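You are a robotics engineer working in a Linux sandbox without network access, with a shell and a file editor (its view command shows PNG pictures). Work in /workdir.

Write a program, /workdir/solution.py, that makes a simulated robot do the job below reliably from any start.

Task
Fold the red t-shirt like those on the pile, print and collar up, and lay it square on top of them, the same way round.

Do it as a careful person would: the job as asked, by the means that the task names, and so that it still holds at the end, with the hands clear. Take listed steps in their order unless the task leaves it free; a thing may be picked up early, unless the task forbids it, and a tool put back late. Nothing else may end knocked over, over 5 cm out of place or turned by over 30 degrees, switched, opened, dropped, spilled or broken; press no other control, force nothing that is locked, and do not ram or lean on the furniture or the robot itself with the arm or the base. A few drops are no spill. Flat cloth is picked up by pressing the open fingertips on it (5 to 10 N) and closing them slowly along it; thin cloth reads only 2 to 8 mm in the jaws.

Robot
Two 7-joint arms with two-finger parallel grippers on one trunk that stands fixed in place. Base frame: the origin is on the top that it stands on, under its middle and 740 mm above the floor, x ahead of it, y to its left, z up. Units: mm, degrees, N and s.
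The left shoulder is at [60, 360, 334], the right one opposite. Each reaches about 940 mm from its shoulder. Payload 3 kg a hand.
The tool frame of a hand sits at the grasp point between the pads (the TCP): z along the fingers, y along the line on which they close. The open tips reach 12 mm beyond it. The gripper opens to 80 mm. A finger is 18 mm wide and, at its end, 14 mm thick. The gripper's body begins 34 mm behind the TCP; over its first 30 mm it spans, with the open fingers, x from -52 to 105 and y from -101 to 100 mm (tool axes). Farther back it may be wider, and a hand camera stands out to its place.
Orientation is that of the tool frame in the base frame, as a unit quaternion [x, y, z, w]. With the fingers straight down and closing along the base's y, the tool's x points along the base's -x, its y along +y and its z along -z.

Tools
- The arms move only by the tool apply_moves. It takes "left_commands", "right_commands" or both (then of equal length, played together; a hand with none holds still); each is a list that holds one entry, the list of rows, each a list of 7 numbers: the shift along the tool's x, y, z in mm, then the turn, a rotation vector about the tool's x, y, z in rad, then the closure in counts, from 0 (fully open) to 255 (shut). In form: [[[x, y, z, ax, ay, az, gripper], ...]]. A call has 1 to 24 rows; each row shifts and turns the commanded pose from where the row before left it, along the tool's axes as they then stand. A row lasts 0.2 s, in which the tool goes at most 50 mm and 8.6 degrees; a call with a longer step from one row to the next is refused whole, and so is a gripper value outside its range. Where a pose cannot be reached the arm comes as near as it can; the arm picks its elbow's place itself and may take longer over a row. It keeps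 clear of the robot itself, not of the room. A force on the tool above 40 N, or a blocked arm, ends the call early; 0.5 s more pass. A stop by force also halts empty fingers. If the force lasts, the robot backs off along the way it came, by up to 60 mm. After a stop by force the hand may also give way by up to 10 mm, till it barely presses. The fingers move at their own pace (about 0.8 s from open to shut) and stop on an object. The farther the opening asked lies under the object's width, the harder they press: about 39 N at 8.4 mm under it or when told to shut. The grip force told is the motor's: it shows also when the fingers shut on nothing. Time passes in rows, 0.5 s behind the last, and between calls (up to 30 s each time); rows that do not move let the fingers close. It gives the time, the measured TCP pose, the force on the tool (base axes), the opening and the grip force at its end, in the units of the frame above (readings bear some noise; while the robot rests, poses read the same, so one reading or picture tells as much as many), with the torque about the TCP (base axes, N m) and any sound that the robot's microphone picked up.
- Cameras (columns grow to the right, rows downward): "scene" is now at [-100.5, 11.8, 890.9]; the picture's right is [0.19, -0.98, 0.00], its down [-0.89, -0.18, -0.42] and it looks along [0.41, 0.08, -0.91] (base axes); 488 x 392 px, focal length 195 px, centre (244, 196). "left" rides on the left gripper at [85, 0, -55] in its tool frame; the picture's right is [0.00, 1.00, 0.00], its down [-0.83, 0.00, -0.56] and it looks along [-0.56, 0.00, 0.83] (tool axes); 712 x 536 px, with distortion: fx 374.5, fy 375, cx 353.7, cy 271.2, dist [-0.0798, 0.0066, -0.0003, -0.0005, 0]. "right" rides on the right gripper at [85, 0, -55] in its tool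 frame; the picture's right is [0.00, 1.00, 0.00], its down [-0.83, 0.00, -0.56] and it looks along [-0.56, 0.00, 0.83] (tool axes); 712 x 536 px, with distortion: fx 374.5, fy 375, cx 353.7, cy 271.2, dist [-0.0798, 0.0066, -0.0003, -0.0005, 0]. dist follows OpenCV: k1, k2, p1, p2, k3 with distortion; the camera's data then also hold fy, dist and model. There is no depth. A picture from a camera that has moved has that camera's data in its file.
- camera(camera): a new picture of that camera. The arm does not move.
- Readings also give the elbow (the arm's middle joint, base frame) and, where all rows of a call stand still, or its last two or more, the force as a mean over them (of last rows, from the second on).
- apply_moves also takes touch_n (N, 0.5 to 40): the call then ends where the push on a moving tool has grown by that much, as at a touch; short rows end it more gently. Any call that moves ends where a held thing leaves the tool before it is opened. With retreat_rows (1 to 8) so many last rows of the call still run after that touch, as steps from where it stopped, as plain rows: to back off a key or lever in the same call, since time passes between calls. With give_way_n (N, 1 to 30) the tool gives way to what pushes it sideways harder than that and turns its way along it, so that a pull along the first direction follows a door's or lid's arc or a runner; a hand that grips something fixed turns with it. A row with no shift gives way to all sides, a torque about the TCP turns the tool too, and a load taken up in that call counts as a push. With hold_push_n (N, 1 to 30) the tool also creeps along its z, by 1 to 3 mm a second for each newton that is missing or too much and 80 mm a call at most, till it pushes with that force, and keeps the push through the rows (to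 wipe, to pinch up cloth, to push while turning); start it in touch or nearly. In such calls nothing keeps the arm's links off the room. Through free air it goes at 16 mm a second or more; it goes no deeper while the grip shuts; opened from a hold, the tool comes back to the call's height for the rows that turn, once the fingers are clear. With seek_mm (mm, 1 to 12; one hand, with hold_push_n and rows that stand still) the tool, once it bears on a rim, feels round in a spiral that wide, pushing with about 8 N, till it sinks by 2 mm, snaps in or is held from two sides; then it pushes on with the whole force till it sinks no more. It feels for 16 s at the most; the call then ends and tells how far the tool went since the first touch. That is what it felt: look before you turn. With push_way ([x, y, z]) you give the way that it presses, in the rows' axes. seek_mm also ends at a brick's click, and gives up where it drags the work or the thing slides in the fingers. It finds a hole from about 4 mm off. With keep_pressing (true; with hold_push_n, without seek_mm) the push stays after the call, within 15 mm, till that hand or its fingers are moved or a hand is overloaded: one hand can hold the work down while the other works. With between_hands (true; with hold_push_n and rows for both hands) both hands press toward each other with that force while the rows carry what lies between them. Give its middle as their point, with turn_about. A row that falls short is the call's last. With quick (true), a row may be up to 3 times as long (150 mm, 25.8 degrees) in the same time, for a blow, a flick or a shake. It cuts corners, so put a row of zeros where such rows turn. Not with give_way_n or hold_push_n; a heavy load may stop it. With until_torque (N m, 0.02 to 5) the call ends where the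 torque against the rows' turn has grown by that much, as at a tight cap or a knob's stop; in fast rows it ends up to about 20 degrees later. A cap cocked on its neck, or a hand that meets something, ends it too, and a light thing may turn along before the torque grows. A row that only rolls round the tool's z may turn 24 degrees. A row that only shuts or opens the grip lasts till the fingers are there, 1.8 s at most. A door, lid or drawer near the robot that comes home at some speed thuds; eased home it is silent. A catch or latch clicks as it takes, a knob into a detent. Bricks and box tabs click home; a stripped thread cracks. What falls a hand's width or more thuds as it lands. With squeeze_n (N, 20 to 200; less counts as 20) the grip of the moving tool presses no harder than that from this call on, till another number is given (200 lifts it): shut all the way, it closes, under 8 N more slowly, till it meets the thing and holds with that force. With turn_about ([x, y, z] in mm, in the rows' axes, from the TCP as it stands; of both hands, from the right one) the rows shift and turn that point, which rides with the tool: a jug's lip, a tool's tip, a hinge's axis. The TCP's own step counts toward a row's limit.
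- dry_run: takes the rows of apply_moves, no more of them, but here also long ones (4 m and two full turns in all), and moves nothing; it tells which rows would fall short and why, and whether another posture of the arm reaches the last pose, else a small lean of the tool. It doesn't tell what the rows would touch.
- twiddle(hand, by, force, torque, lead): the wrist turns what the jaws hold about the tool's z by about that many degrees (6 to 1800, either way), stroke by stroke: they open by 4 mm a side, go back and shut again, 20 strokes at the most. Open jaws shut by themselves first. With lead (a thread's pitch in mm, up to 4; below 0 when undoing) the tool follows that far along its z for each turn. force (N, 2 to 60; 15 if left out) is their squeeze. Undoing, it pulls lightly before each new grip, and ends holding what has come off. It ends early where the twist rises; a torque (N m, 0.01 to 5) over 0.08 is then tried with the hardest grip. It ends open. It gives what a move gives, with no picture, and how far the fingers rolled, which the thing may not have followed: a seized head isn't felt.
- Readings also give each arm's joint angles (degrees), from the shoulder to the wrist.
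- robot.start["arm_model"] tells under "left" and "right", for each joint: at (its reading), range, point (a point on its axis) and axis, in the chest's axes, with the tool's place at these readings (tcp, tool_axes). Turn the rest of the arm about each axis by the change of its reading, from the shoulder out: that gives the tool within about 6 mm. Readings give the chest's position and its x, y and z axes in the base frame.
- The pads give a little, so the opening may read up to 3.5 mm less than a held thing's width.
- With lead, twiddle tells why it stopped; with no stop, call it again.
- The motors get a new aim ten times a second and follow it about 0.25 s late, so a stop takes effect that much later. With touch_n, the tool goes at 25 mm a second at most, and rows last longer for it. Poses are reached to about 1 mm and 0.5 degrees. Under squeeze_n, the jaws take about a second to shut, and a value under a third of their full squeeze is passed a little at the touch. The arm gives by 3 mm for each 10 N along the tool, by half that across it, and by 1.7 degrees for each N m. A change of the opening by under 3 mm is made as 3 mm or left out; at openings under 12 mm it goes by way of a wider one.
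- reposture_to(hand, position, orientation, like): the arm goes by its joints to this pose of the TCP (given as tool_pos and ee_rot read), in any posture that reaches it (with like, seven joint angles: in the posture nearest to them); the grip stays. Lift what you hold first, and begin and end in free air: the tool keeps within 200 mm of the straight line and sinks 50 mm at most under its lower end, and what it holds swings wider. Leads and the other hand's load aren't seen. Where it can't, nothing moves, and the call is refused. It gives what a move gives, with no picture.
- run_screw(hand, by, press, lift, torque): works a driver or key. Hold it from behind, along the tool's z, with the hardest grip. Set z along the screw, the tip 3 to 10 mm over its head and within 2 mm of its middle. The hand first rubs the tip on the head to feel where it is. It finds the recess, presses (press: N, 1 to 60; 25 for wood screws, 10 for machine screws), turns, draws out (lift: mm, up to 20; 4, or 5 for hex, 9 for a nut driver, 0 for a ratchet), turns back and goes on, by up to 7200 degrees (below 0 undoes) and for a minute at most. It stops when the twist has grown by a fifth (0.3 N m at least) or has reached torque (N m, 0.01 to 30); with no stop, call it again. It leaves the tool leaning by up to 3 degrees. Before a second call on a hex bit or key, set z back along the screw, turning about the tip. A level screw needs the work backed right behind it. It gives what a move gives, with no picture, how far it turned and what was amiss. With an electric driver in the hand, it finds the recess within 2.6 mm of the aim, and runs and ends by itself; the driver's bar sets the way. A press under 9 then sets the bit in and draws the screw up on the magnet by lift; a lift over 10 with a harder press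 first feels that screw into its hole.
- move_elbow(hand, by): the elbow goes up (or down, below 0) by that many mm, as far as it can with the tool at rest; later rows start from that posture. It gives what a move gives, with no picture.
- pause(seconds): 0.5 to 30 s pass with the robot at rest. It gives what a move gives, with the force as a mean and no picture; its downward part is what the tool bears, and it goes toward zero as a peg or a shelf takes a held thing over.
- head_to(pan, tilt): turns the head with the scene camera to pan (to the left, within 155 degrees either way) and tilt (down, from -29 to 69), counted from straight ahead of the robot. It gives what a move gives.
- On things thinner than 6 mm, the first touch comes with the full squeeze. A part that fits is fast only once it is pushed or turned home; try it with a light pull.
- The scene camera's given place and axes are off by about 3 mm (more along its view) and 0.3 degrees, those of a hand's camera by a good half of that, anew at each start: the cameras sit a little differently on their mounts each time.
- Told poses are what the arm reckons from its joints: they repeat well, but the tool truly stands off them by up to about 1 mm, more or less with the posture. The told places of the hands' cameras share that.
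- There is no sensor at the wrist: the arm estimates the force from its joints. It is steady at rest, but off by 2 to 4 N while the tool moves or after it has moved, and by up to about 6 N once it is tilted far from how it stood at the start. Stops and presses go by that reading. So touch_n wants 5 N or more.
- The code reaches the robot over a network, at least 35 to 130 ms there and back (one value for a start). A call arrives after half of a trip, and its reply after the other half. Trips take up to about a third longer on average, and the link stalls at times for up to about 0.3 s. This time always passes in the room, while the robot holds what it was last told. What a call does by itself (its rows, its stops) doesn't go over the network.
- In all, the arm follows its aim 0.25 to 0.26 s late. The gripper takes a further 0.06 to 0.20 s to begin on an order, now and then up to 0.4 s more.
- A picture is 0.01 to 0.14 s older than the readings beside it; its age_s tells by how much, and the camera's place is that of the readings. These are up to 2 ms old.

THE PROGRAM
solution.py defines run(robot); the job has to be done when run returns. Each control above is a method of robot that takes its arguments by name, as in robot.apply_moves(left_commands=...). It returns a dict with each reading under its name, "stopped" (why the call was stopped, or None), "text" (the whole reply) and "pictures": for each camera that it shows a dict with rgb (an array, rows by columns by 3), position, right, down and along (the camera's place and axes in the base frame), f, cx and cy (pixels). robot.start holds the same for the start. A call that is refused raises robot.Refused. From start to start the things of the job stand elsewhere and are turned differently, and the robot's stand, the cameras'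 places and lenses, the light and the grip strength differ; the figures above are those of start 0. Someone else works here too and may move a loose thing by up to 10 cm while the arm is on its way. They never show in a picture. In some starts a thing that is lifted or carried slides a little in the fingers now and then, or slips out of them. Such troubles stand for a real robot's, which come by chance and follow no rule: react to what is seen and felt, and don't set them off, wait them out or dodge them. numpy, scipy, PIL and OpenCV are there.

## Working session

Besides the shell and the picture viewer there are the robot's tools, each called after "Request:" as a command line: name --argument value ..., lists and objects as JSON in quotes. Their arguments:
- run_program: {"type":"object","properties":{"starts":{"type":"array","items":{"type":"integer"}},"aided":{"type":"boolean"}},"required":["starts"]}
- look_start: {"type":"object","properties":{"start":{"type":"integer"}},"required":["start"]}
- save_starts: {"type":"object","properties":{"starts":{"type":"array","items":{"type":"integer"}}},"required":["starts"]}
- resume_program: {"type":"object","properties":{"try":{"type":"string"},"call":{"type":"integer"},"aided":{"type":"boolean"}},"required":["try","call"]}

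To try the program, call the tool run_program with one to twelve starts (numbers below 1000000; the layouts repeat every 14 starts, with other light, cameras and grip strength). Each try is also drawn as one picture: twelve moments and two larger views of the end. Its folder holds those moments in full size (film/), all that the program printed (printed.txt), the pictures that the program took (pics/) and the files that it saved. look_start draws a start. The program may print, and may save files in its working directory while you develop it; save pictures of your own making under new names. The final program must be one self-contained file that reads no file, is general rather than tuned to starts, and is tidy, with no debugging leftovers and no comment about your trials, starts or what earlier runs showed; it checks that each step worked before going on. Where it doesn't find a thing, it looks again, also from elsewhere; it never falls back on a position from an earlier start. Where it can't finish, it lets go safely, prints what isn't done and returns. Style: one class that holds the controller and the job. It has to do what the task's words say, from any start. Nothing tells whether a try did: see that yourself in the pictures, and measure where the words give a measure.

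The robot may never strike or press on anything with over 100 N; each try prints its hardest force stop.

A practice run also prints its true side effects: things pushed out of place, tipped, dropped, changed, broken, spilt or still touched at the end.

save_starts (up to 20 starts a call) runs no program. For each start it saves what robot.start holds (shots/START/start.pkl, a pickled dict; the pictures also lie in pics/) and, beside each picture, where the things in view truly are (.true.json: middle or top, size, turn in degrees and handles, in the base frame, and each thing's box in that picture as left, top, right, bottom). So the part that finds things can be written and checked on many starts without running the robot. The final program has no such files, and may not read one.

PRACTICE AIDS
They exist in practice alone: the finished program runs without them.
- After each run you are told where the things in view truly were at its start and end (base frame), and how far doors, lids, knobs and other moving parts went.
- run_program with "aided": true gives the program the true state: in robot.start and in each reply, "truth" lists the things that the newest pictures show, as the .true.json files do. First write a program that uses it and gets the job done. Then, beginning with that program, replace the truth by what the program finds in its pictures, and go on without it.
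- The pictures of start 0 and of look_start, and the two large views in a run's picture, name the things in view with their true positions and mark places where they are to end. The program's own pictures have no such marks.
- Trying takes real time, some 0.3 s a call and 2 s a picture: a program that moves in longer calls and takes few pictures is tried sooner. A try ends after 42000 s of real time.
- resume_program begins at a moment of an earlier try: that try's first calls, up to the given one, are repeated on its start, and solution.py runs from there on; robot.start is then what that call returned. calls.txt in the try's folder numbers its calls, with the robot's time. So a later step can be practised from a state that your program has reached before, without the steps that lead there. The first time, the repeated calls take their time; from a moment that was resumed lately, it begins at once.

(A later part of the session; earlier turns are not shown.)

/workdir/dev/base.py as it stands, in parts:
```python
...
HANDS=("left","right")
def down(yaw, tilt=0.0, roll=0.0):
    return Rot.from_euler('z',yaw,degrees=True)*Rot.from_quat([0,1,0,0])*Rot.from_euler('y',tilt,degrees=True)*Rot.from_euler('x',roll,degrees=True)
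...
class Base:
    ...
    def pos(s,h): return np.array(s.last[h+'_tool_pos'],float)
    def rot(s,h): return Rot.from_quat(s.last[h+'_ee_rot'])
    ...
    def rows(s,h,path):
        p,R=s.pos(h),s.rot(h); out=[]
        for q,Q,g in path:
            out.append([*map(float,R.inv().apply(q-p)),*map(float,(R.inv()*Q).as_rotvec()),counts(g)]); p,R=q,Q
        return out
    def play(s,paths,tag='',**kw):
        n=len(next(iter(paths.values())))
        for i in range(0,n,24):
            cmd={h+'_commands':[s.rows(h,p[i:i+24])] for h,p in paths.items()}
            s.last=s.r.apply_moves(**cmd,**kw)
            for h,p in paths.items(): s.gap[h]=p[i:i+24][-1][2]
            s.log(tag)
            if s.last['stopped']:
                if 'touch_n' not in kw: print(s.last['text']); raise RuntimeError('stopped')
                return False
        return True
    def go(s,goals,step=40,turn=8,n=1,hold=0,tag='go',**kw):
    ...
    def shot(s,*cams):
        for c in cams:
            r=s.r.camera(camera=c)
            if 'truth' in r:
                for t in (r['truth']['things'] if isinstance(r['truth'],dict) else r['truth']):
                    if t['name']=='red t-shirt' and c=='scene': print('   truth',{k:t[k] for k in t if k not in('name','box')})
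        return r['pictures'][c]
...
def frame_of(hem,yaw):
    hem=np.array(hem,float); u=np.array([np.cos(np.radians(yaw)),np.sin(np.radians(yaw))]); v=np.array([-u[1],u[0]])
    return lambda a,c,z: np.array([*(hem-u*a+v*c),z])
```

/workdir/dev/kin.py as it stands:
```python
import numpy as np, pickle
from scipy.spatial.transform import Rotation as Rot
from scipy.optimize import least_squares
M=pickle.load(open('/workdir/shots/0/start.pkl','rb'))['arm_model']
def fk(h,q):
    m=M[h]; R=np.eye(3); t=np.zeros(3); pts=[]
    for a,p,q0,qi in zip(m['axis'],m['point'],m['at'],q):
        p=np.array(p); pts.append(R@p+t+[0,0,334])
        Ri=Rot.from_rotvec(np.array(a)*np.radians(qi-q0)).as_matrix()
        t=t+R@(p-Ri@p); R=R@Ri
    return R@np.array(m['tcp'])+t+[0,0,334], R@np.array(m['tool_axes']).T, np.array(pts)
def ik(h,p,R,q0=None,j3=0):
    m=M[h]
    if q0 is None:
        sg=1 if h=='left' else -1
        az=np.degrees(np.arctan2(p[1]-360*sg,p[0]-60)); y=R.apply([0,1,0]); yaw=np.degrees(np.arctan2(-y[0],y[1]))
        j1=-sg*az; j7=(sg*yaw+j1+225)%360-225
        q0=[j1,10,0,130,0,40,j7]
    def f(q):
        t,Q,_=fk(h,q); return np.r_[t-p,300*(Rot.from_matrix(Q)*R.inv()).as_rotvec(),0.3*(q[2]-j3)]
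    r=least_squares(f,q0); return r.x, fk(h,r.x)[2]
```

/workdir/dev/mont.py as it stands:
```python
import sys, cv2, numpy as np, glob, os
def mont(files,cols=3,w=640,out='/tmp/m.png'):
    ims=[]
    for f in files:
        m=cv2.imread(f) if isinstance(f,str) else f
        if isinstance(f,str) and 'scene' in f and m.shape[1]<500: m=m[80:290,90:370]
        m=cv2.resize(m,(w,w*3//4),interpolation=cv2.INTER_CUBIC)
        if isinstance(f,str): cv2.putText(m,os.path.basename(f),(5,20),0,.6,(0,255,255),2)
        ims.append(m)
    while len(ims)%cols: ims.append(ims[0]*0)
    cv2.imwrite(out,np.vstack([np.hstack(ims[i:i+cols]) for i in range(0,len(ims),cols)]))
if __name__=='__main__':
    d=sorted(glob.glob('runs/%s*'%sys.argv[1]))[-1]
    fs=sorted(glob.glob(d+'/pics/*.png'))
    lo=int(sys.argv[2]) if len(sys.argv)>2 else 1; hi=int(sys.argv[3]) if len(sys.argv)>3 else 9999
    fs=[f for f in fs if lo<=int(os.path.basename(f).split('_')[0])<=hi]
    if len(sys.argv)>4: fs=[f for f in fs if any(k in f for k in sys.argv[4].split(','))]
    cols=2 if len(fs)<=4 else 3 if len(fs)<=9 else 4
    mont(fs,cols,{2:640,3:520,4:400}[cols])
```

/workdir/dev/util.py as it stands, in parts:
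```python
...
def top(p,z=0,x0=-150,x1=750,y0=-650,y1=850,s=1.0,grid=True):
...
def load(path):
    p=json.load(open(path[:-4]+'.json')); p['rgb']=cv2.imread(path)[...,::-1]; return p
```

View /tmp/m.png

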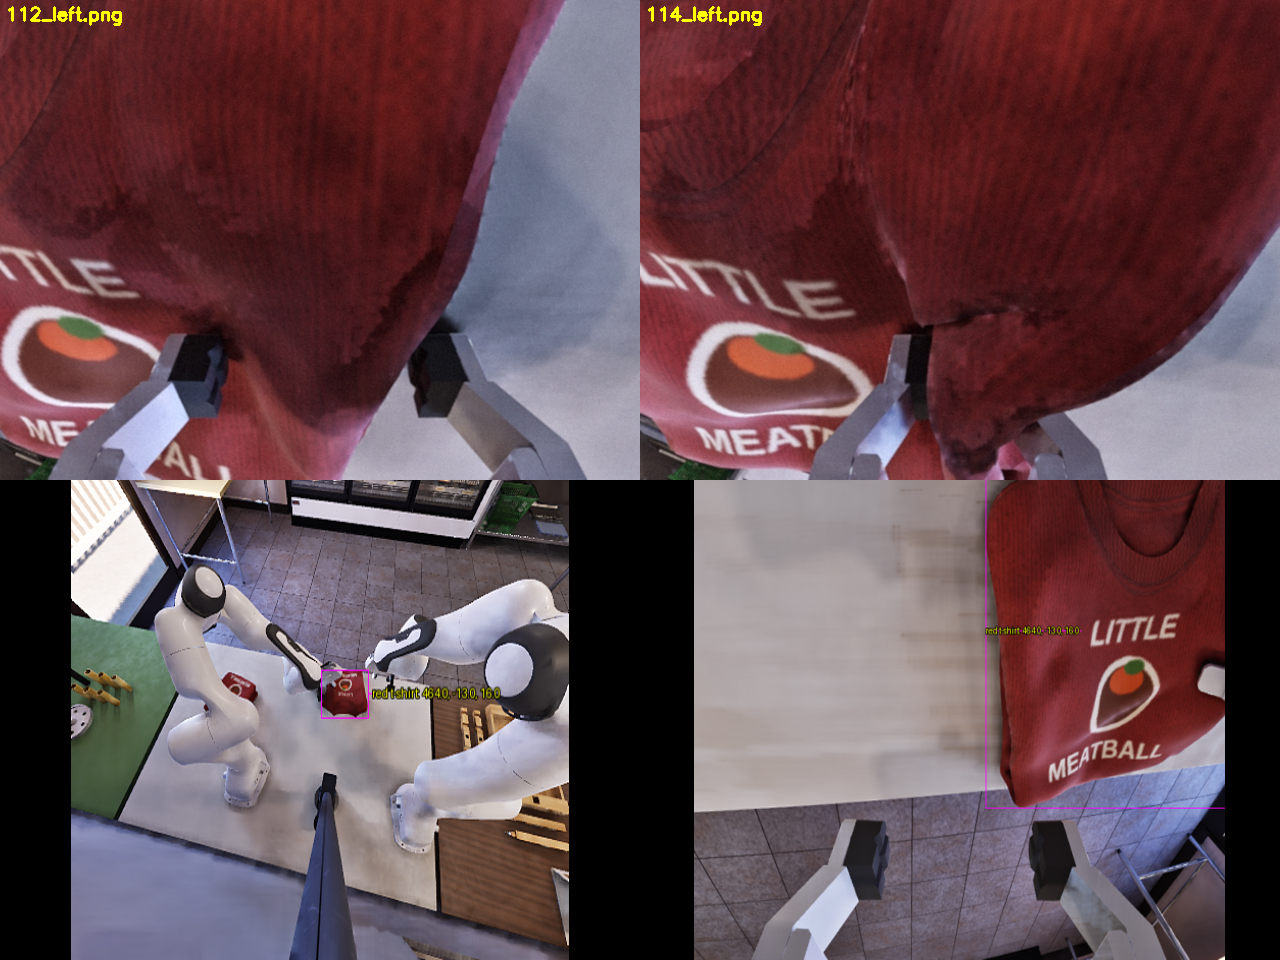

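```bash
cd /workdir; python3 - <<'E'
s=open('dev/base.py').read()
s=s.replace("        for q,Q,g in path:\n","        for q,Q,g in path:\n            low=(Q.apply([[x,y,-34] for x in(-52,105) for y in(-100,100)])+q)[:,2].min()\n            if low<3: print('LOW',h,q,low)\n            assert (Q.apply([[-52,0,-34],[105,0,-34],[30,100,-34],[30,-100,-34],[-30,100,-34],[-30,-100,-34]])+q)[:,2].min()>2\n")
open('dev/base.py','w').write(s)
E
cat > dev/e1.py <<'E'
def run(robot):
    b=Base(robot)
    yaw=6; P=frame_of((464,-19),yaw)
    S={'left':1,'right':-1}
    def R(h,roll,yaw=yaw):
        return Rot.from_euler('z',yaw,degrees=True)*Rot.from_euler('x',-S[h]*roll,degrees=True)*down(0)
    def one(h,c,z,roll,g=None): return (P(0,S[h]*c,z),R(h,roll),g)
    b.go({'left':one('left',72,52,42)},step=16,turn=5)
    b.shot('left')
    for h in ['right']:
        b.go({h:one(h,86,60,12)})
        b.go({h:one(h,86,25,12)},step=16)
        b.go({h:(None,None,None)},n=3,hold_push_n=8,tag='press')
        b.shot(h)
        b.go({h:(b.pos(h)+P(0,-18*S[h],-2)-P(0,0,0),None,0)},n=5,hold_push_n=8,tag='close')
        b.shot(h)
    b.go({h:one(h,70,70,42) for h in HANDS},step=16,turn=5)
    b.shot('left','right')
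    b.go({h:one(h,68,180,48) for h in HANDS},step=20)
    b.shot('left','right','scene')
E
cat dev/base.py dev/e1.py > solution.py
```

```text
(no output)
```

Request:
resume_program --try "runs/010_start0" --call 93 --aided true

```text
start 0: the program ran to its end; ended at 118 s after 15 calls; force stops 0; side effects: kids tee is still touched; picture: runs/011_start0/film.png
truly, at the start (base frame, mm): red t-shirt middle [326.0, 57.0, 2.0], its own corners (two of the hem, then the upper outer ends) [[576.0, -80.0, 2.0], [536.0, 250.0, 2.0], [182.0, 294.0, 3.0], [242.0, -207.0, 3.0]], the middle of its top edge [125.0, 33.0, 2.0], 100% lying open; folded red t-shirt middle [288.0, 529.0, 52.0], turned 76.0 degrees; folded red t-shirt middle [288.0, 542.0, 31.0], turned 77.0 degrees; folded red t-shirt middle [281.0, 536.0, 10.0], turned 74.0 degrees
truly, at the end (base frame, mm): red t-shirt middle [461.0, -10.0, 123.0], its own corners (two of the hem, then the upper outer ends) [[373.0, 4.0, 17.0], [419.0, 67.0, 105.0], [408.0, -13.0, 95.0], [432.0, -70.0, 78.0]], the middle of its top edge [393.0, -34.0, 105.0], 20% lying open
[108.7 22s] go l: [456.3, 52.8, 49.4] F[-0.3, -0.3, -0.6] gap 7.0 gf 15.0 j[-33, 53, 56, 146, 2, -13, 9] ex 333 | r: [480.3, -167.8, 129.9] F[1.8, 0.5, -0.7] gap 54.5 gf 0.0 j[2, 7, 21, 146, 22, 25, -2] ex 175 | 
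[110.0 35s] go l: [456.1, 52.5, 49.1] F[-0.1, -1.6, -0.7] gap 7.0 gf 14.5 j[-33, 53, 56, 146, 2, -13, 9] ex 334 | r: [472.5, -105.7, 60.4] F[0.5, 1.0, -1.2] gap 54.5 gf 0.0 j[10, 22, 20, 142, 16, 14, 7] ex 241 | 
[111.1 47s] go l: [456.1, 52.5, 49.1] F[0.0, -1.9, -0.7] gap 7.0 gf 14.4 j[-33, 53, 56, 146, 2, -13, 9] ex 334 | r: [473.4, -104.1, 24.9] F[1.5, 0.9, -0.7] gap 54.5 gf 0.1 j[11, 28, 19, 140, 16, 9, 6] ex 268 | 
[112.3 60s] press l: [456.1, 52.5, 49.1] F[0.1, -1.9, -0.7] gap 7.0 gf 14.1 j[-33, 53, 56, 146, 2, -13, 9] ex 334 | r: [472.9, -102.7, 20.4] F[-0.1, -1.1, 7.8] gap 54.8 gf 0.2 j[12, 29, 18, 140, 15, 8, 7] ex 270 | 
[113.9 83s] close l: [456.1, 52.4, 49.1] F[-0.1, -2.1, -0.8] gap 7.0 gf 14.0 j[-33, 53, 56, 146, 2, -13, 9] ex 334 | r: [472.3, -84.9, 18.5] F[1.8, -2.9, 7.1] gap 6.4 gf 9.4 j[14, 30, 18, 138, 16, 8, 8] ex 273 | 
[115.8 106s] go l: [456.7, 50.5, 70.3] F[0.7, -1.4, -2.2] gap 7.0 gf 14.8 j[-34, 50, 58, 148, 3, -12, 11] ex 323 | r: [469.7, -87.7, 66.1] F[2.0, -0.4, -1.3] gap 5.8 gf 7.2 j[-39, 46, 61, 143, 24, 7, -19] ex 304 | 
[118.0 131s] go l: [457.0, 49.5, 179.9] F[0.3, -1.2, -1.9] gap 7.0 gf 14.6 j[-54, 46, 80, 153, 2, -3, 16] ex 265 | r: [471.1, -87.9, 180.1] F[2.5, -0.7, -2.8] gap 5.8 gf 7.1 j[-60, 39, 83, 147, 27, 18, -15] ex 234 | 
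   truth {'centre': [461.0, -10.0, 123.0], 'corners': [[507.0, -103.0, 154.0], [524.0, 85.0, 142.0], [393.0, 83.0, 125.0], [418.0, -118.0, 124.0]], 'top_z': 195.0, 'own_corners': [[373.0, 4.0, 17.0], [420.0, 66.0, 105.0], [408.0, -13.0, 95.0], [432.0, -70.0, 78.0]], 'lies_open': 0.2, 'neck': [393.0, -34.0, 105.0]}
```

```bash
cd /workdir; python3 dev/mont.py 011 115;  cat runs/011_start0/calls.txt | tail -15 | tr '\n' ';'
```

```text
94 108.7 s apply_moves;95 108.8 s camera;96 110.0 s apply_moves;97 111.1 s apply_moves;98 112.3 s apply_moves;99 112.3 s camera;100 113.9 s apply_moves;101 114.0 s camera;102 115.8 s apply_moves;103 115.9 s camera;104 116.0 s camera;105 118.0 s apply_moves;106 118.0 s camera;107 118.1 s camera;108 118.2 s camera;
```

View /tmp/m.png

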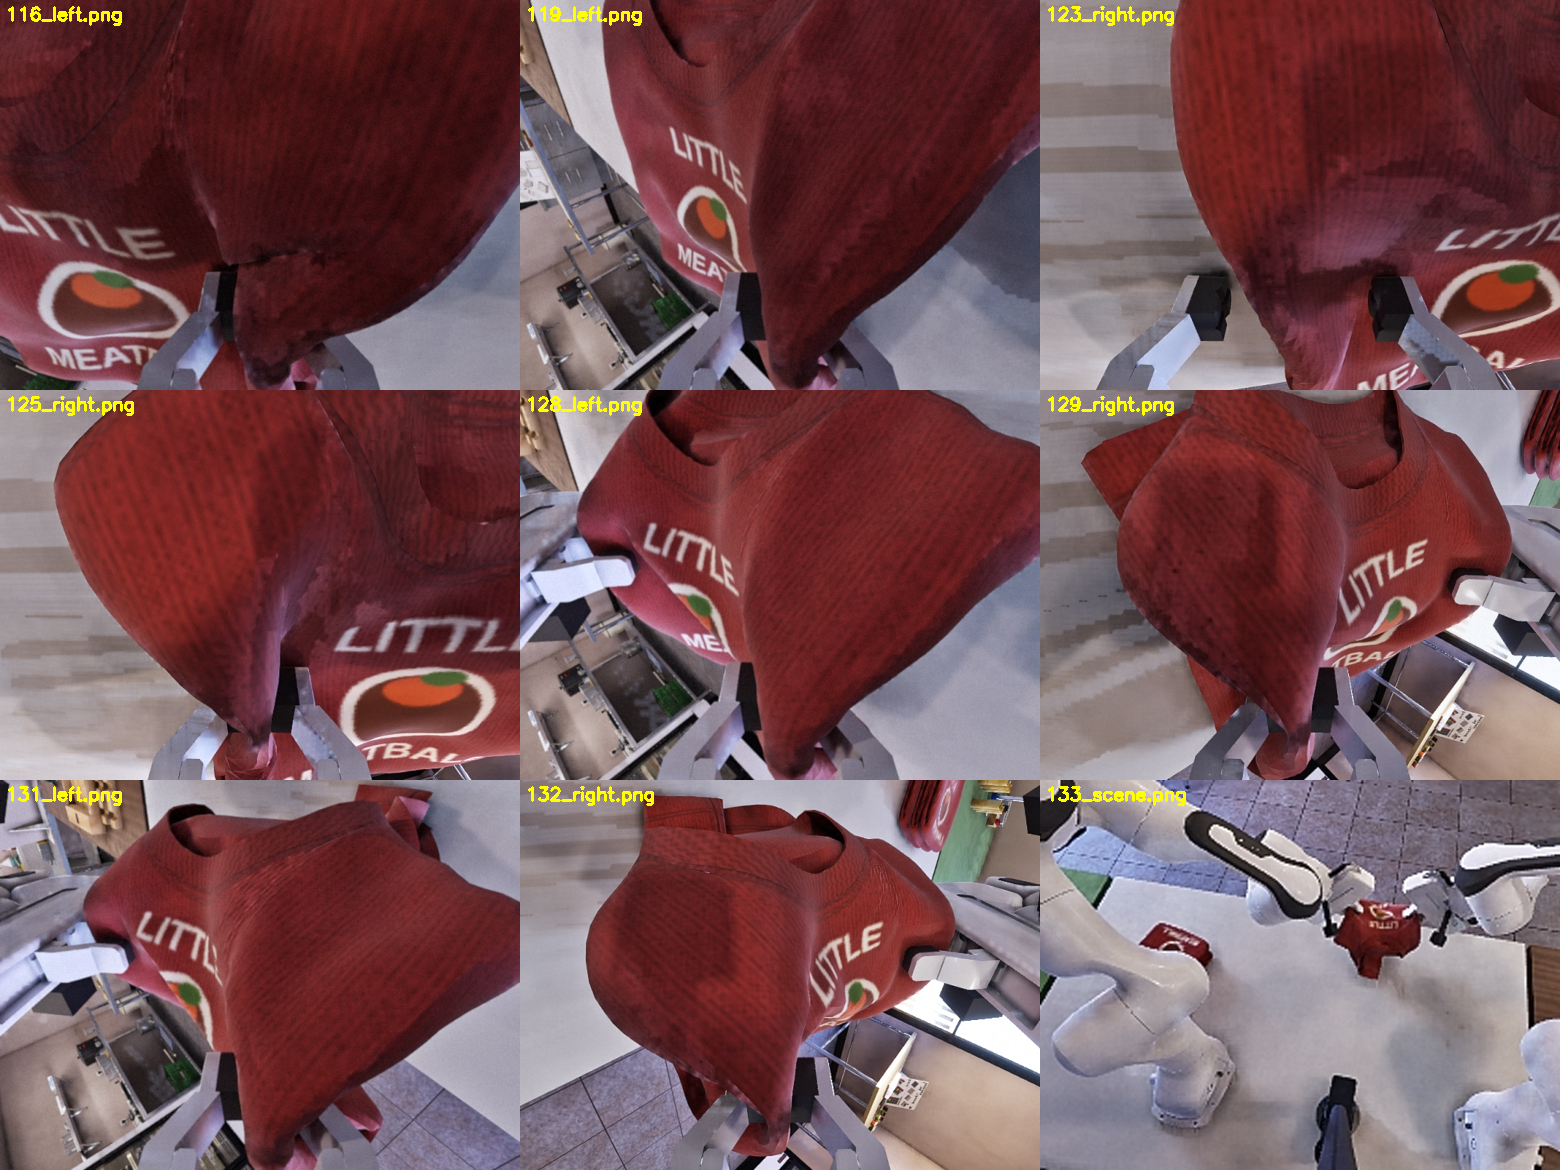

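```bash
cd /workdir; cat >> dev/base.py <<'E'
SIDE={'left':1,'right':-1}
SH={h:np.array([60,360.0*SIDE[h],334]) for h in HANDS}
def span(h,p,R):
    t=R.apply([0,0,1]); w=SH[h]-(p-207*t); ax=w@t
    return np.hypot(ax,np.linalg.norm(w-ax*t)-88)
def cross(h,yaw,roll,tilt=14):
    return Rot.from_euler('z',yaw,degrees=True)*Rot.from_euler('y',roll,degrees=True)*down(-90*SIDE[h],-tilt)
def lean(h,p,yaw,roll,lim=700):
    for s in np.linspace(0,1,51):
        tl,rl=14+21*min(1,2*s),roll-s*(roll+30)
        R=cross(h,yaw,rl,tl)
        if span(h,p,R)<=lim: break
    return R,tl,rl
def qpath(m0,yaw0,C,yaw,H=62,half=52):
    u=np.array([np.cos(np.radians(yaw)),np.sin(np.radians(yaw)),0]); v=np.array([-u[1],u[0],0]); C=np.array([*C[:2],0.]); Z=np.array([0,0,1.])
    W=[(m0,yaw0,0),(np.array([400,30,H+240]),(yaw0+yaw)/2,35),(np.array([max(340,(C-95*u)[0]),C[1]-130,H+240]),yaw,55),(C-95*u+Z*(H+230),yaw,60),(C-95*u+Z*(H+205),yaw,60),(C+80*u+Z*(H+38),yaw,45),(C+102*u+Z*(H+30),yaw,45)]
    segs=[]
    for (a,ya,ra),(b,yb,rb) in zip(W,W[1:]):
        n=int(np.ceil(max(np.linalg.norm(b-a)/(25 if len(segs)<3 else 14),abs(rb-ra)/5,abs(yb-ya)/4))); seg={h:[] for h in HANDS}
        for t in np.arange(1,n+1)/n:
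            m,y,r=a+(b-a)*t,ya+(yb-ya)*t,ra+(rb-ra)*t
            for h in HANDS:
                p=m+SIDE[h]*half*np.array([-np.sin(np.radians(y)),np.cos(np.radians(y)),0]); R,tl,rl=lean(h,p,y,r); seg[h].append((p,R,0,tl,rl))
        segs.append(seg)
    return segs
E
python3 -c "
import sys,json; sys.path.insert(0,'dev')
from kin import *; from base import *
np.set_printoptions(precision=0,suppress=True,linewidth=200)
for s in range(14):
    t=json.load(open(f'shots/{s}/pics/000_scene.true.json'))['things'][1]
    segs=qpath(np.array([330,-60,245.]),0,t['centre'],t['yaw']-90)
    out=[]
    for sg in segs:
        l,r=sg['left'][-1],sg['right'][-1]
        cor=r[1].apply([[0,100,-40],[0,-100,-40]])+r[0]
        out.append('L%d R%d(%d,%d) c%d'%(span('left',*l[:2]),span('right',*r[:2]),r[3],r[4],np.linalg.norm(cor-SH['left'],axis=1).min()))
    allr=[x for sg in segs for x in sg['right']]
    print(s,' | '.join(out), 'maxturn %.1f'%max(np.degrees((a[1].inv()*b[1]).magnitude()) for a,b in zip(allr,allr[1:])))
"
```

```text
0 L476 R461(14,35) c474 | L451 R663(14,55) c251 | L367 R698(26,33) c156 | L362 R698(25,34) c152 | L452 R698(31,13) c286 | L470 R698(33,10) c306 maxturn 9.5
1 L475 R462(14,35) c475 | L443 R612(14,55) c265 | L356 R678(14,60) c152 | L349 R677(14,60) c143 | L445 R697(18,37) c292 | L465 R697(19,34) c311 maxturn 5.1
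2 L422 R515(14,35) c502 | L366 R696(17,48) c314 | L392 R697(25,34) c242 | L385 R693(25,34) c238 | L497 R699(35,-22) c426 | L520 R711(35,-30) c456 maxturn 7.5
3 L445 R493(14,35) c490 | L412 R680(14,55) c293 | L357 R696(17,52) c152 | L349 R698(16,54) c148 | L450 R699(30,15) c311 | L472 R698(34,9) c335 maxturn 5.0
4 L410 R526(14,35) c507 | L366 R698(25,31) c287 | L329 R695(27,31) c141 | L319 R698(26,33) c138 | L423 R703(35,-30) c360 | L445 R722(35,-30) c381 maxturn 6.3
5 L468 R469(14,35) c479 | L448 R678(14,55) c257 | L398 R698(27,31) c152 | L392 R698(26,33) c150 | L488 R699(35,-15) c335 | L507 R703(35,-30) c375 maxturn 15.0
6 L461 R477(14,35) c482 | L433 R649(14,55) c276 | L416 R697(19,47) c186 | L409 R699(19,49) c184 | L511 R699(32,12) c347 | L532 R698(35,4) c372 maxturn 7.2
7 L492 R443(14,35) c465 | L457 R514(14,55) c280 | L408 R627(14,60) c200 | L402 R626(14,60) c194 | L500 R652(14,45) c351 | L520 R658(14,45) c374 maxturn 5.3
8 L468 R469(14,35) c479 | L438 R627(14,55) c271 | L385 R697(14,60) c178 | L378 R695(14,60) c170 | L477 R696(24,25) c316 | L498 R698(26,22) c337 maxturn 5.0
9 L444 R494(14,35) c491 | L393 R619(14,55) c338 | L363 R666(14,60) c228 | L355 R664(14,60) c222 | L463 R695(24,27) c364 | L485 R696(26,22) c384 maxturn 5.0
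10 L496 R438(14,35) c463 | L450 R558(14,55) c249 | L369 R667(14,60) c182 | L364 R666(14,60) c175 | L454 R667(14,45) c302 | L473 R669(14,45) c322 maxturn 5.4
11 L461 R477(14,35) c482 | L433 R512(14,55) c393 | L435 R605(14,60) c313 | L429 R602(14,60) c309 | L543 R694(14,43) c461 | L565 R699(16,40) c480 maxturn 5.0
12 L408 R528(14,35) c508 | L326 R699(17,48) c343 | L322 R697(22,42) c254 | L314 R693(22,42) c251 | L429 R698(35,-6) c394 | L452 R699(35,-16) c421 maxturn 6.0
13 L461 R477(14,35) c482 | L427 R616(14,55) c293 | L413 R695(14,60) c218 | L406 R693(14,60) c212 | L509 R696(26,22) c359 | L531 R697(29,18) c381 maxturn 5.0
```

```bash
cd /workdir; python3 - <<'E'
s=open('dev/base.py').read()
s=s.replace("""    def play(s,paths,tag='',**kw):
""","""    def play(s,paths,tag='',**kw):
        prev={h:(s.pos(h),s.rot(h)) for h in paths}; fine={h:[] for h in paths}
        for i in range(len(next(iter(paths.values())))):
            k=max(int(np.ceil(np.degrees((prev[h][1].inv()*paths[h][i][1]).magnitude())/8.3)) for h in paths) or 1
            for h in paths:
                p,R,g=paths[h][i][:3]; p0,R0=prev[h]; w=(R0.inv()*R).as_rotvec()
                fine[h]+=[(p0+(p-p0)*t,R0*Rot.from_rotvec(w*t),g) for t in np.arange(1,k+1)/k]; prev[h]=(p,R)
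        paths=fine
""")
s=s.replace("if t['name']=='red t-shirt' and c=='scene'","if t['name']=='red t-shirt' and c==cams[-1]")
open('dev/base.py','w').write(s)
E
cat > dev/e1.py <<'E'
def run(robot):
    b=Base(robot); b.gap={h:0 for h in HANDS}
    segs=qpath((b.pos('left')+b.pos('right'))/2,7.2,[288,533],-14)
    for i,s in enumerate(segs):
        b.play(s,str(i)); print('   want',[s[h][-1][0].round() for h in HANDS])
        if i in (1,3,5): b.shot('scene','right','left')
    b.go({h:(None,None,35) for h in HANDS})
    u=np.array([.97,-.242,0]); v=np.array([.242,.97,0])
    b.go({'left':(b.pos('left')+40*u+[0,0,40],None,None),'right':(b.pos('right')-50*v+[0,0,50],None,None)},step=25)
    b.shot('right','left')
    b.go({'left':([440,560,200],down(-120),80),'right':([400,150,200],down(90),80)},step=48)
    b.go({'left':([420,520,300],down(-160,10),80),'right':([400,50,200],down(90),80)},step=48)
    b.shot('scene','right','left')
E
cat dev/base.py dev/e1.py > solution.py
```

```text
(no output)
```

Request:
resume_program --try "runs/009_start0" --call 78 --aided true

```text
start 0: the program ran to its end; ended at 109 s after 24 calls; force stops 0; side effects: none; picture: runs/012_start0/film.png
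truly, at the start (base frame, mm): red t-shirt middle [326.0, 57.0, 2.0], its own corners (two of the hem, then the upper outer ends) [[576.0, -80.0, 2.0], [536.0, 250.0, 2.0], [182.0, 294.0, 3.0], [242.0, -207.0, 3.0]], the middle of its top edge [125.0, 33.0, 2.0], 100% lying open; folded red t-shirt middle [288.0, 529.0, 52.0], turned 76.0 degrees; folded red t-shirt middle [288.0, 542.0, 31.0], turned 77.0 degrees; folded red t-shirt middle [281.0, 536.0, 10.0], turned 74.0 degrees
truly, at the end (base frame, mm): red t-shirt middle [300.0, 529.0, 77.0], its own corners (two of the hem, then the upper outer ends) [[231.0, 534.0, 71.0], [216.0, 585.0, 72.0], [230.0, 518.0, 86.0], [255.0, 563.0, 76.0]], the middle of its top edge [194.0, 533.0, 64.0], 29% lying open; folded red t-shirt middle [289.0, 529.0, 52.0], turned 76.0 degrees; folded red t-shirt middle [288.0, 542.0, 31.0], turned 77.0 degrees; folded red t-shirt middle [281.0, 536.0, 10.0], turned 74.0 degrees
 [[226.0, 538.0, 85.0], [190.0, 592.0, 76.0], [193.0, 537.0, 132.0], [183.0, 583.0, 145.0]], 'lies_open': 0.1, 'neck': [179.0, 553.0, 86.0]}
[101.4 141s] 4 l: [377.1, 563.7, 101.4] F[-0.8, -0.7, 1.1] gap 7.5 gf 4.7 j[9, 26, -34, 129, -2, 74, -125] ex 264 | r: [354.1, 462.5, 102.0] F[0.9, -0.8, -2.6] gap 5.5 gf 38.7 j[62, 69, 13, 55, 8, 25, -16] ex 194 | 
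   want [array([378., 564., 100.]), array([353., 463., 100.])]
[102.3 156s] 5 l: [400.0, 558.5, 92.0] F[-0.9, -1.0, 1.4] gap 7.5 gf 4.5 j[8, 29, -32, 125, 0, 75, -125] ex 279 | r: [373.5, 458.1, 93.2] F[0.3, 0.0, 1.8] gap 5.5 gf 39.1 j[62, 70, 12, 54, 7, 23, -17] ex 197 | 
   want [array([400., 559.,  92.]), array([374., 458.,  92.])]
   truth {'centre': [301.0, 529.0, 77.0], 'corners': [[408.0, 596.0, 81.0], [213.0, 645.0, 86.0], [188.0, 448.0, 65.0], [370.0, 432.0, 65.0]], 'top_z': 106.0, 'own_corners': [[232.0, 533.0, 72.0], [217.0, 585.0, 73.0], [231.0, 518.0, 87.0], [256.0, 563.0, 77.0]], 'lies_open': 0.27, 'neck': [194.0, 532.0, 64.0]}
[103.7 178s] go l: [399.5, 558.6, 92.0] F[-0.7, -0.4, 0.6] gap 35.4 gf 0.0 j[8, 29, -32, 125, 0, 74, -125] ex 279 | r: [373.7, 457.5, 91.6] F[1.6, -0.3, -0.6] gap 35.4 gf 0.0 j[62, 70, 11, 55, 7, 22, -17] ex 197 | 
[105.0 187s] go l: [438.2, 548.5, 132.5] F[0.6, -0.3, -0.8] gap 35.4 gf 0.1 j[9, 28, -32, 118, 0, 83, -123] ex 274 | r: [360.9, 409.2, 141.3] F[2.2, -0.8, -1.4] gap 35.4 gf 0.2 j[58, 53, 14, 80, 9, 14, -18] ex 203 | 
   truth {'centre': [300.0, 529.0, 77.0], 'corners': [[407.0, 597.0, 81.0], [212.0, 646.0, 85.0], [187.0, 448.0, 64.0], [382.0, 433.0, 83.0]], 'top_z': 101.0, 'own_corners': [[231.0, 534.0, 71.0], [216.0, 585.0, 72.0], [230.0, 518.0, 86.0], [255.0, 563.0, 76.0]], 'lies_open': 0.29, 'neck': [194.0, 533.0, 64.0]}
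[107.1 190s] go l: [439.1, 560.9, 200.3] F[0.6, -0.1, 0.4] gap 80.0 gf 0.2 j[7, -10, -36, 150, -9, 38, -142] ex 78 | r: [399.9, 149.8, 201.3] F[1.3, 1.8, -1.3] gap 80.0 gf 0.0 j[50, 20, 7, 112, -3, 48, -32] ex 172 | 
[109.0 191s] go l: [420.6, 520.2, 299.6] F[-0.5, -0.6, -0.8] gap 80.0 gf 0.2 j[9, -35, -34, 155, -25, 48, -165] ex -57 | r: [399.9, 50.3, 201.0] F[1.4, 2.0, 0.3] gap 80.0 gf 0.1 j[44, 8, 6, 130, -2, 43, -38] ex 143 | 
   truth {'centre': [300.0, 529.0, 77.0], 'corners': [[407.0, 597.0, 81.0], [212.0, 646.0, 85.0], [187.0, 448.0, 64.0], [382.0, 433.0, 83.0]], 'top_z': 101.0, 'own_corners': [[231.0, 534.0, 71.0], [216.0, 585.0, 72.0], [230.0, 518.0, 86.0], [255.0, 563.0, 76.0]], 'lies_open': 0.29, 'neck': [194.0, 533.0, 64.0]}
```

```bash
cd /workdir; head -10 runs/012_start0/printed.txt | cut -c1-330; python3 dev/mont.py 012 97
```

```text
[88.5 17s] 0 l: [402.9, 82.4, 303.1] F[0.1, 0.6, -0.4] gap 7.8 gf 5.5 j[15, -2, 12, 125, 27, 84, -71] ex 124 | r: [398.2, -22.0, 302.5] F[1.6, 1.3, -4.2] gap 7.8 gf 4.2 j[7, 1, 26, 123, 32, 79, -62] ex 134 | 
   want [array([403.,  82., 302.]), array([397., -22., 302.])]
[92.8 54s] 1 l: [351.6, 452.9, 302.0] F[0.1, -2.3, 0.7] gap 7.5 gf 4.8 j[-4, -3, -8, 129, -8, 109, -107] ex 126 | r: [328.4, 352.2, 303.1] F[3.5, -0.2, -4.0] gap 5.5 gf 38.6 j[36, 48, 34, 70, 34, 70, -21] ex 258 | 
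   want [array([353., 453., 302.]), array([327., 353., 302.])]
   truth {'centre': [318.0, 405.0, 209.0], 'corners': [[360.0, 490.0, 294.0], [296.0, 501.0, 118.0], [248.0, 326.0, 131.0], [317.0, 322.0, 298.0]], 'top_z': 310.0, 'own_corners': [[323.0, 381.0, 98.0], [330.0, 442.0, 99.0], [303.0, 378.0, 154.0], [327.0, 434.0, 167.0]], 'lies_open': 0.1, 'neck': [302.0, 396.0, 107.0]}
[95.6 83s] 2 l: [208.6, 606.7, 292.4] F[-0.1, -2.8, 1.4] gap 7.5 gf 4.7 j[-15, -11, -21, 143, -32, 104, -120] ex 65 | r: [190.1, 500.4, 292.6] F[2.4, 0.9, -1.6] gap 5.5 gf 39.7 j[66, 56, 22, 53, 17, 46, -3] ex 156 | 
   want [array([208., 606., 292.]), array([183., 506., 292.])]
[97.0 93s] 3 l: [209.2, 606.5, 279.0] F[-0.5, -1.8, 2.2] gap 7.5 gf 4.4 j[8, -12, -43, 143, -34, 104, -116] ex 58 | r: [186.7, 502.6, 287.0] F[3.4, 0.9, -2.4] gap 5.5 gf 38.3 j[66, 56, 22, 53, 17, 45, -3] ex 154 | 
   want [array([208., 606., 267.]), array([183., 506., 267.])]
   truth {'centre': [184.0, 560.0, 188.0], 'corners': [[218.0, 643.0, 271.0], [148.0, 656.0, 99.0], [138.0, 491.0, 124.0], [247.0, 504.0, 95.0]], 'top_z': 296.0, 'own_corners': [[226.0, 538.0, 85.0], [190.0, 592.0, 76.0], [193.0, 537.0, 132.0], [183.0, 583.0, 145.0]], 'lies_open': 0.1, 'neck': [179.0, 553.0, 86.0]}
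```

View /tmp/m.png

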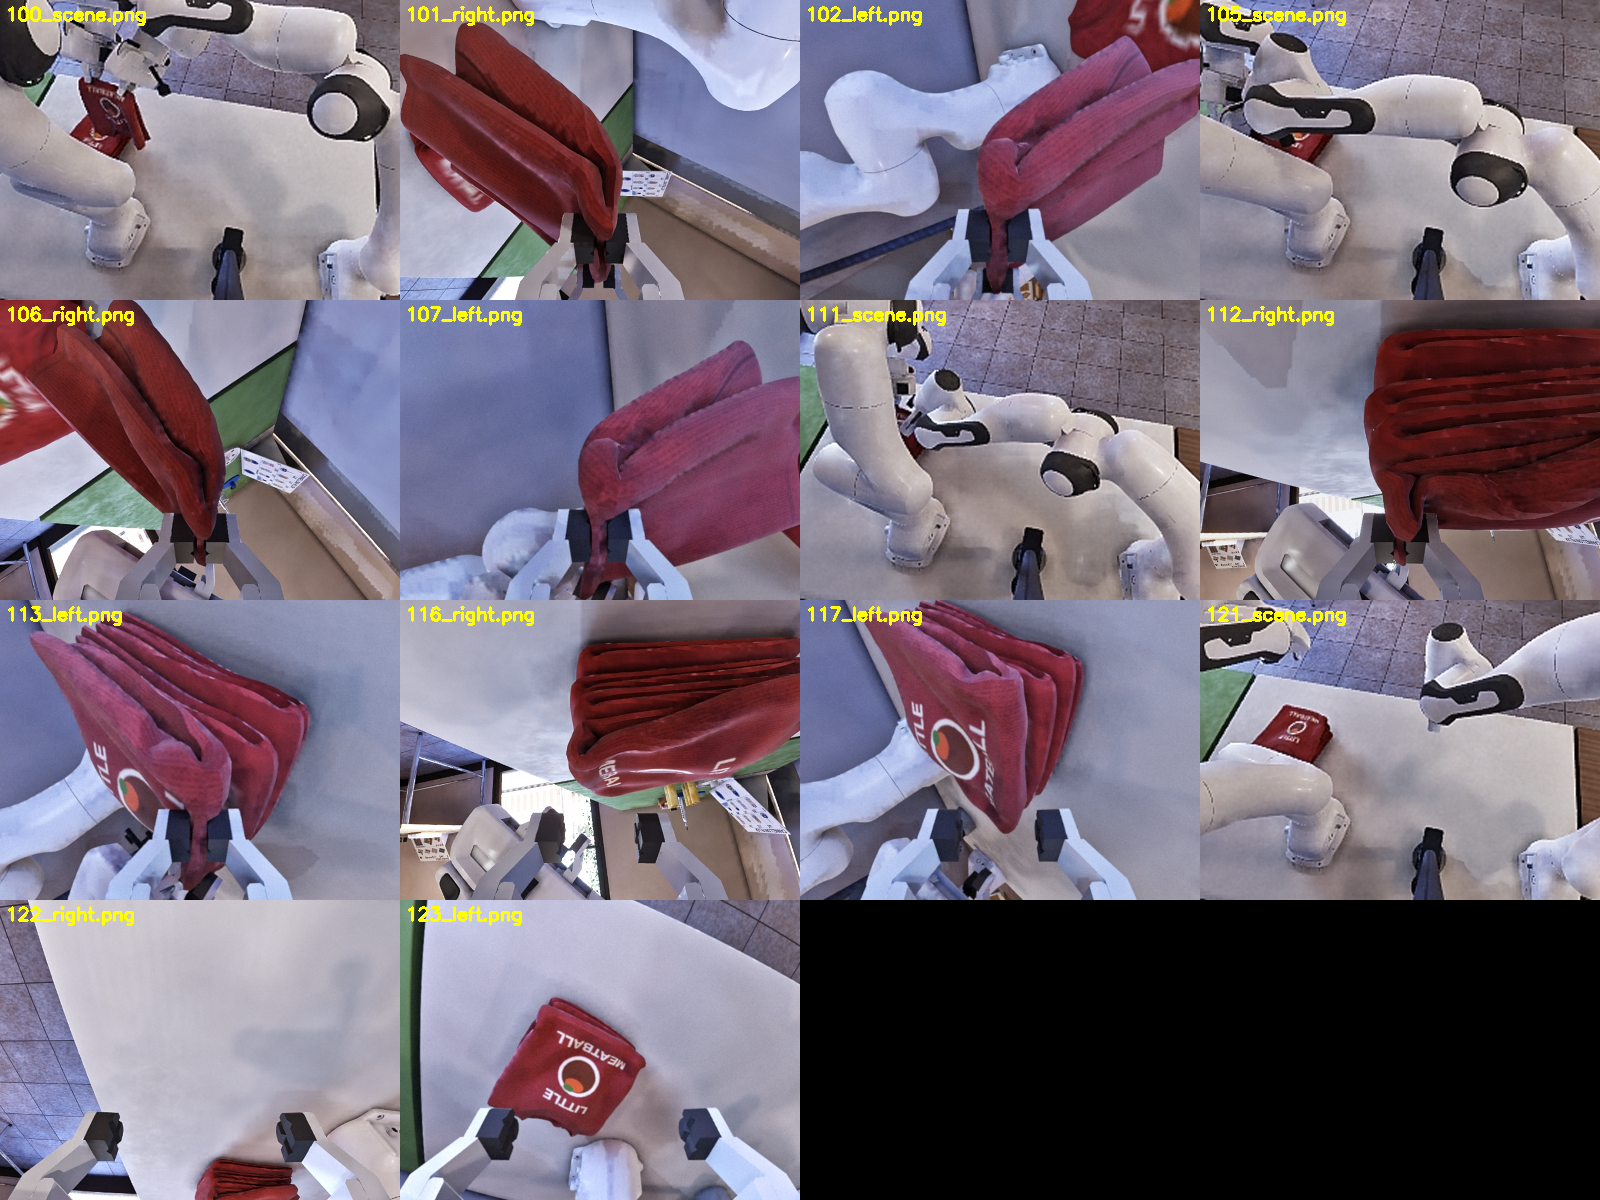

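```bash
cd /workdir; python3 -c "
import sys; sys.path.insert(0,'dev')
from util import *
d='runs/012_start0/pics/'
t=top(load(d+'123_left.png'),z=85,x0=130,x1=450,y0=370,y1=690,s=.5)
def px(p): return (int((690-p[1])*2),int((450-p[0])*2))
u=np.array([.97,-.242]); v=np.array([.242,.97]); C=np.array([289,529])
cv2.polylines(t,[np.array([px(C+a*114.5*u+b*94.5*v) for a,b in((1,1),(1,-1),(-1,-1),(-1,1))])],True,(0,255,0),1)
for p in [(407,597), (212,646), (187,448), (382,433),(194,533)]: cv2.circle(t,px(p),4,(255,255,0),-1)
a=cv2.imread(d+'116_right.png')[::-1,::-1]
cv2.imwrite('/tmp/m.png',np.hstack([t,cv2.resize(a,(850,640))]))
"
```

```text
(no output)
```

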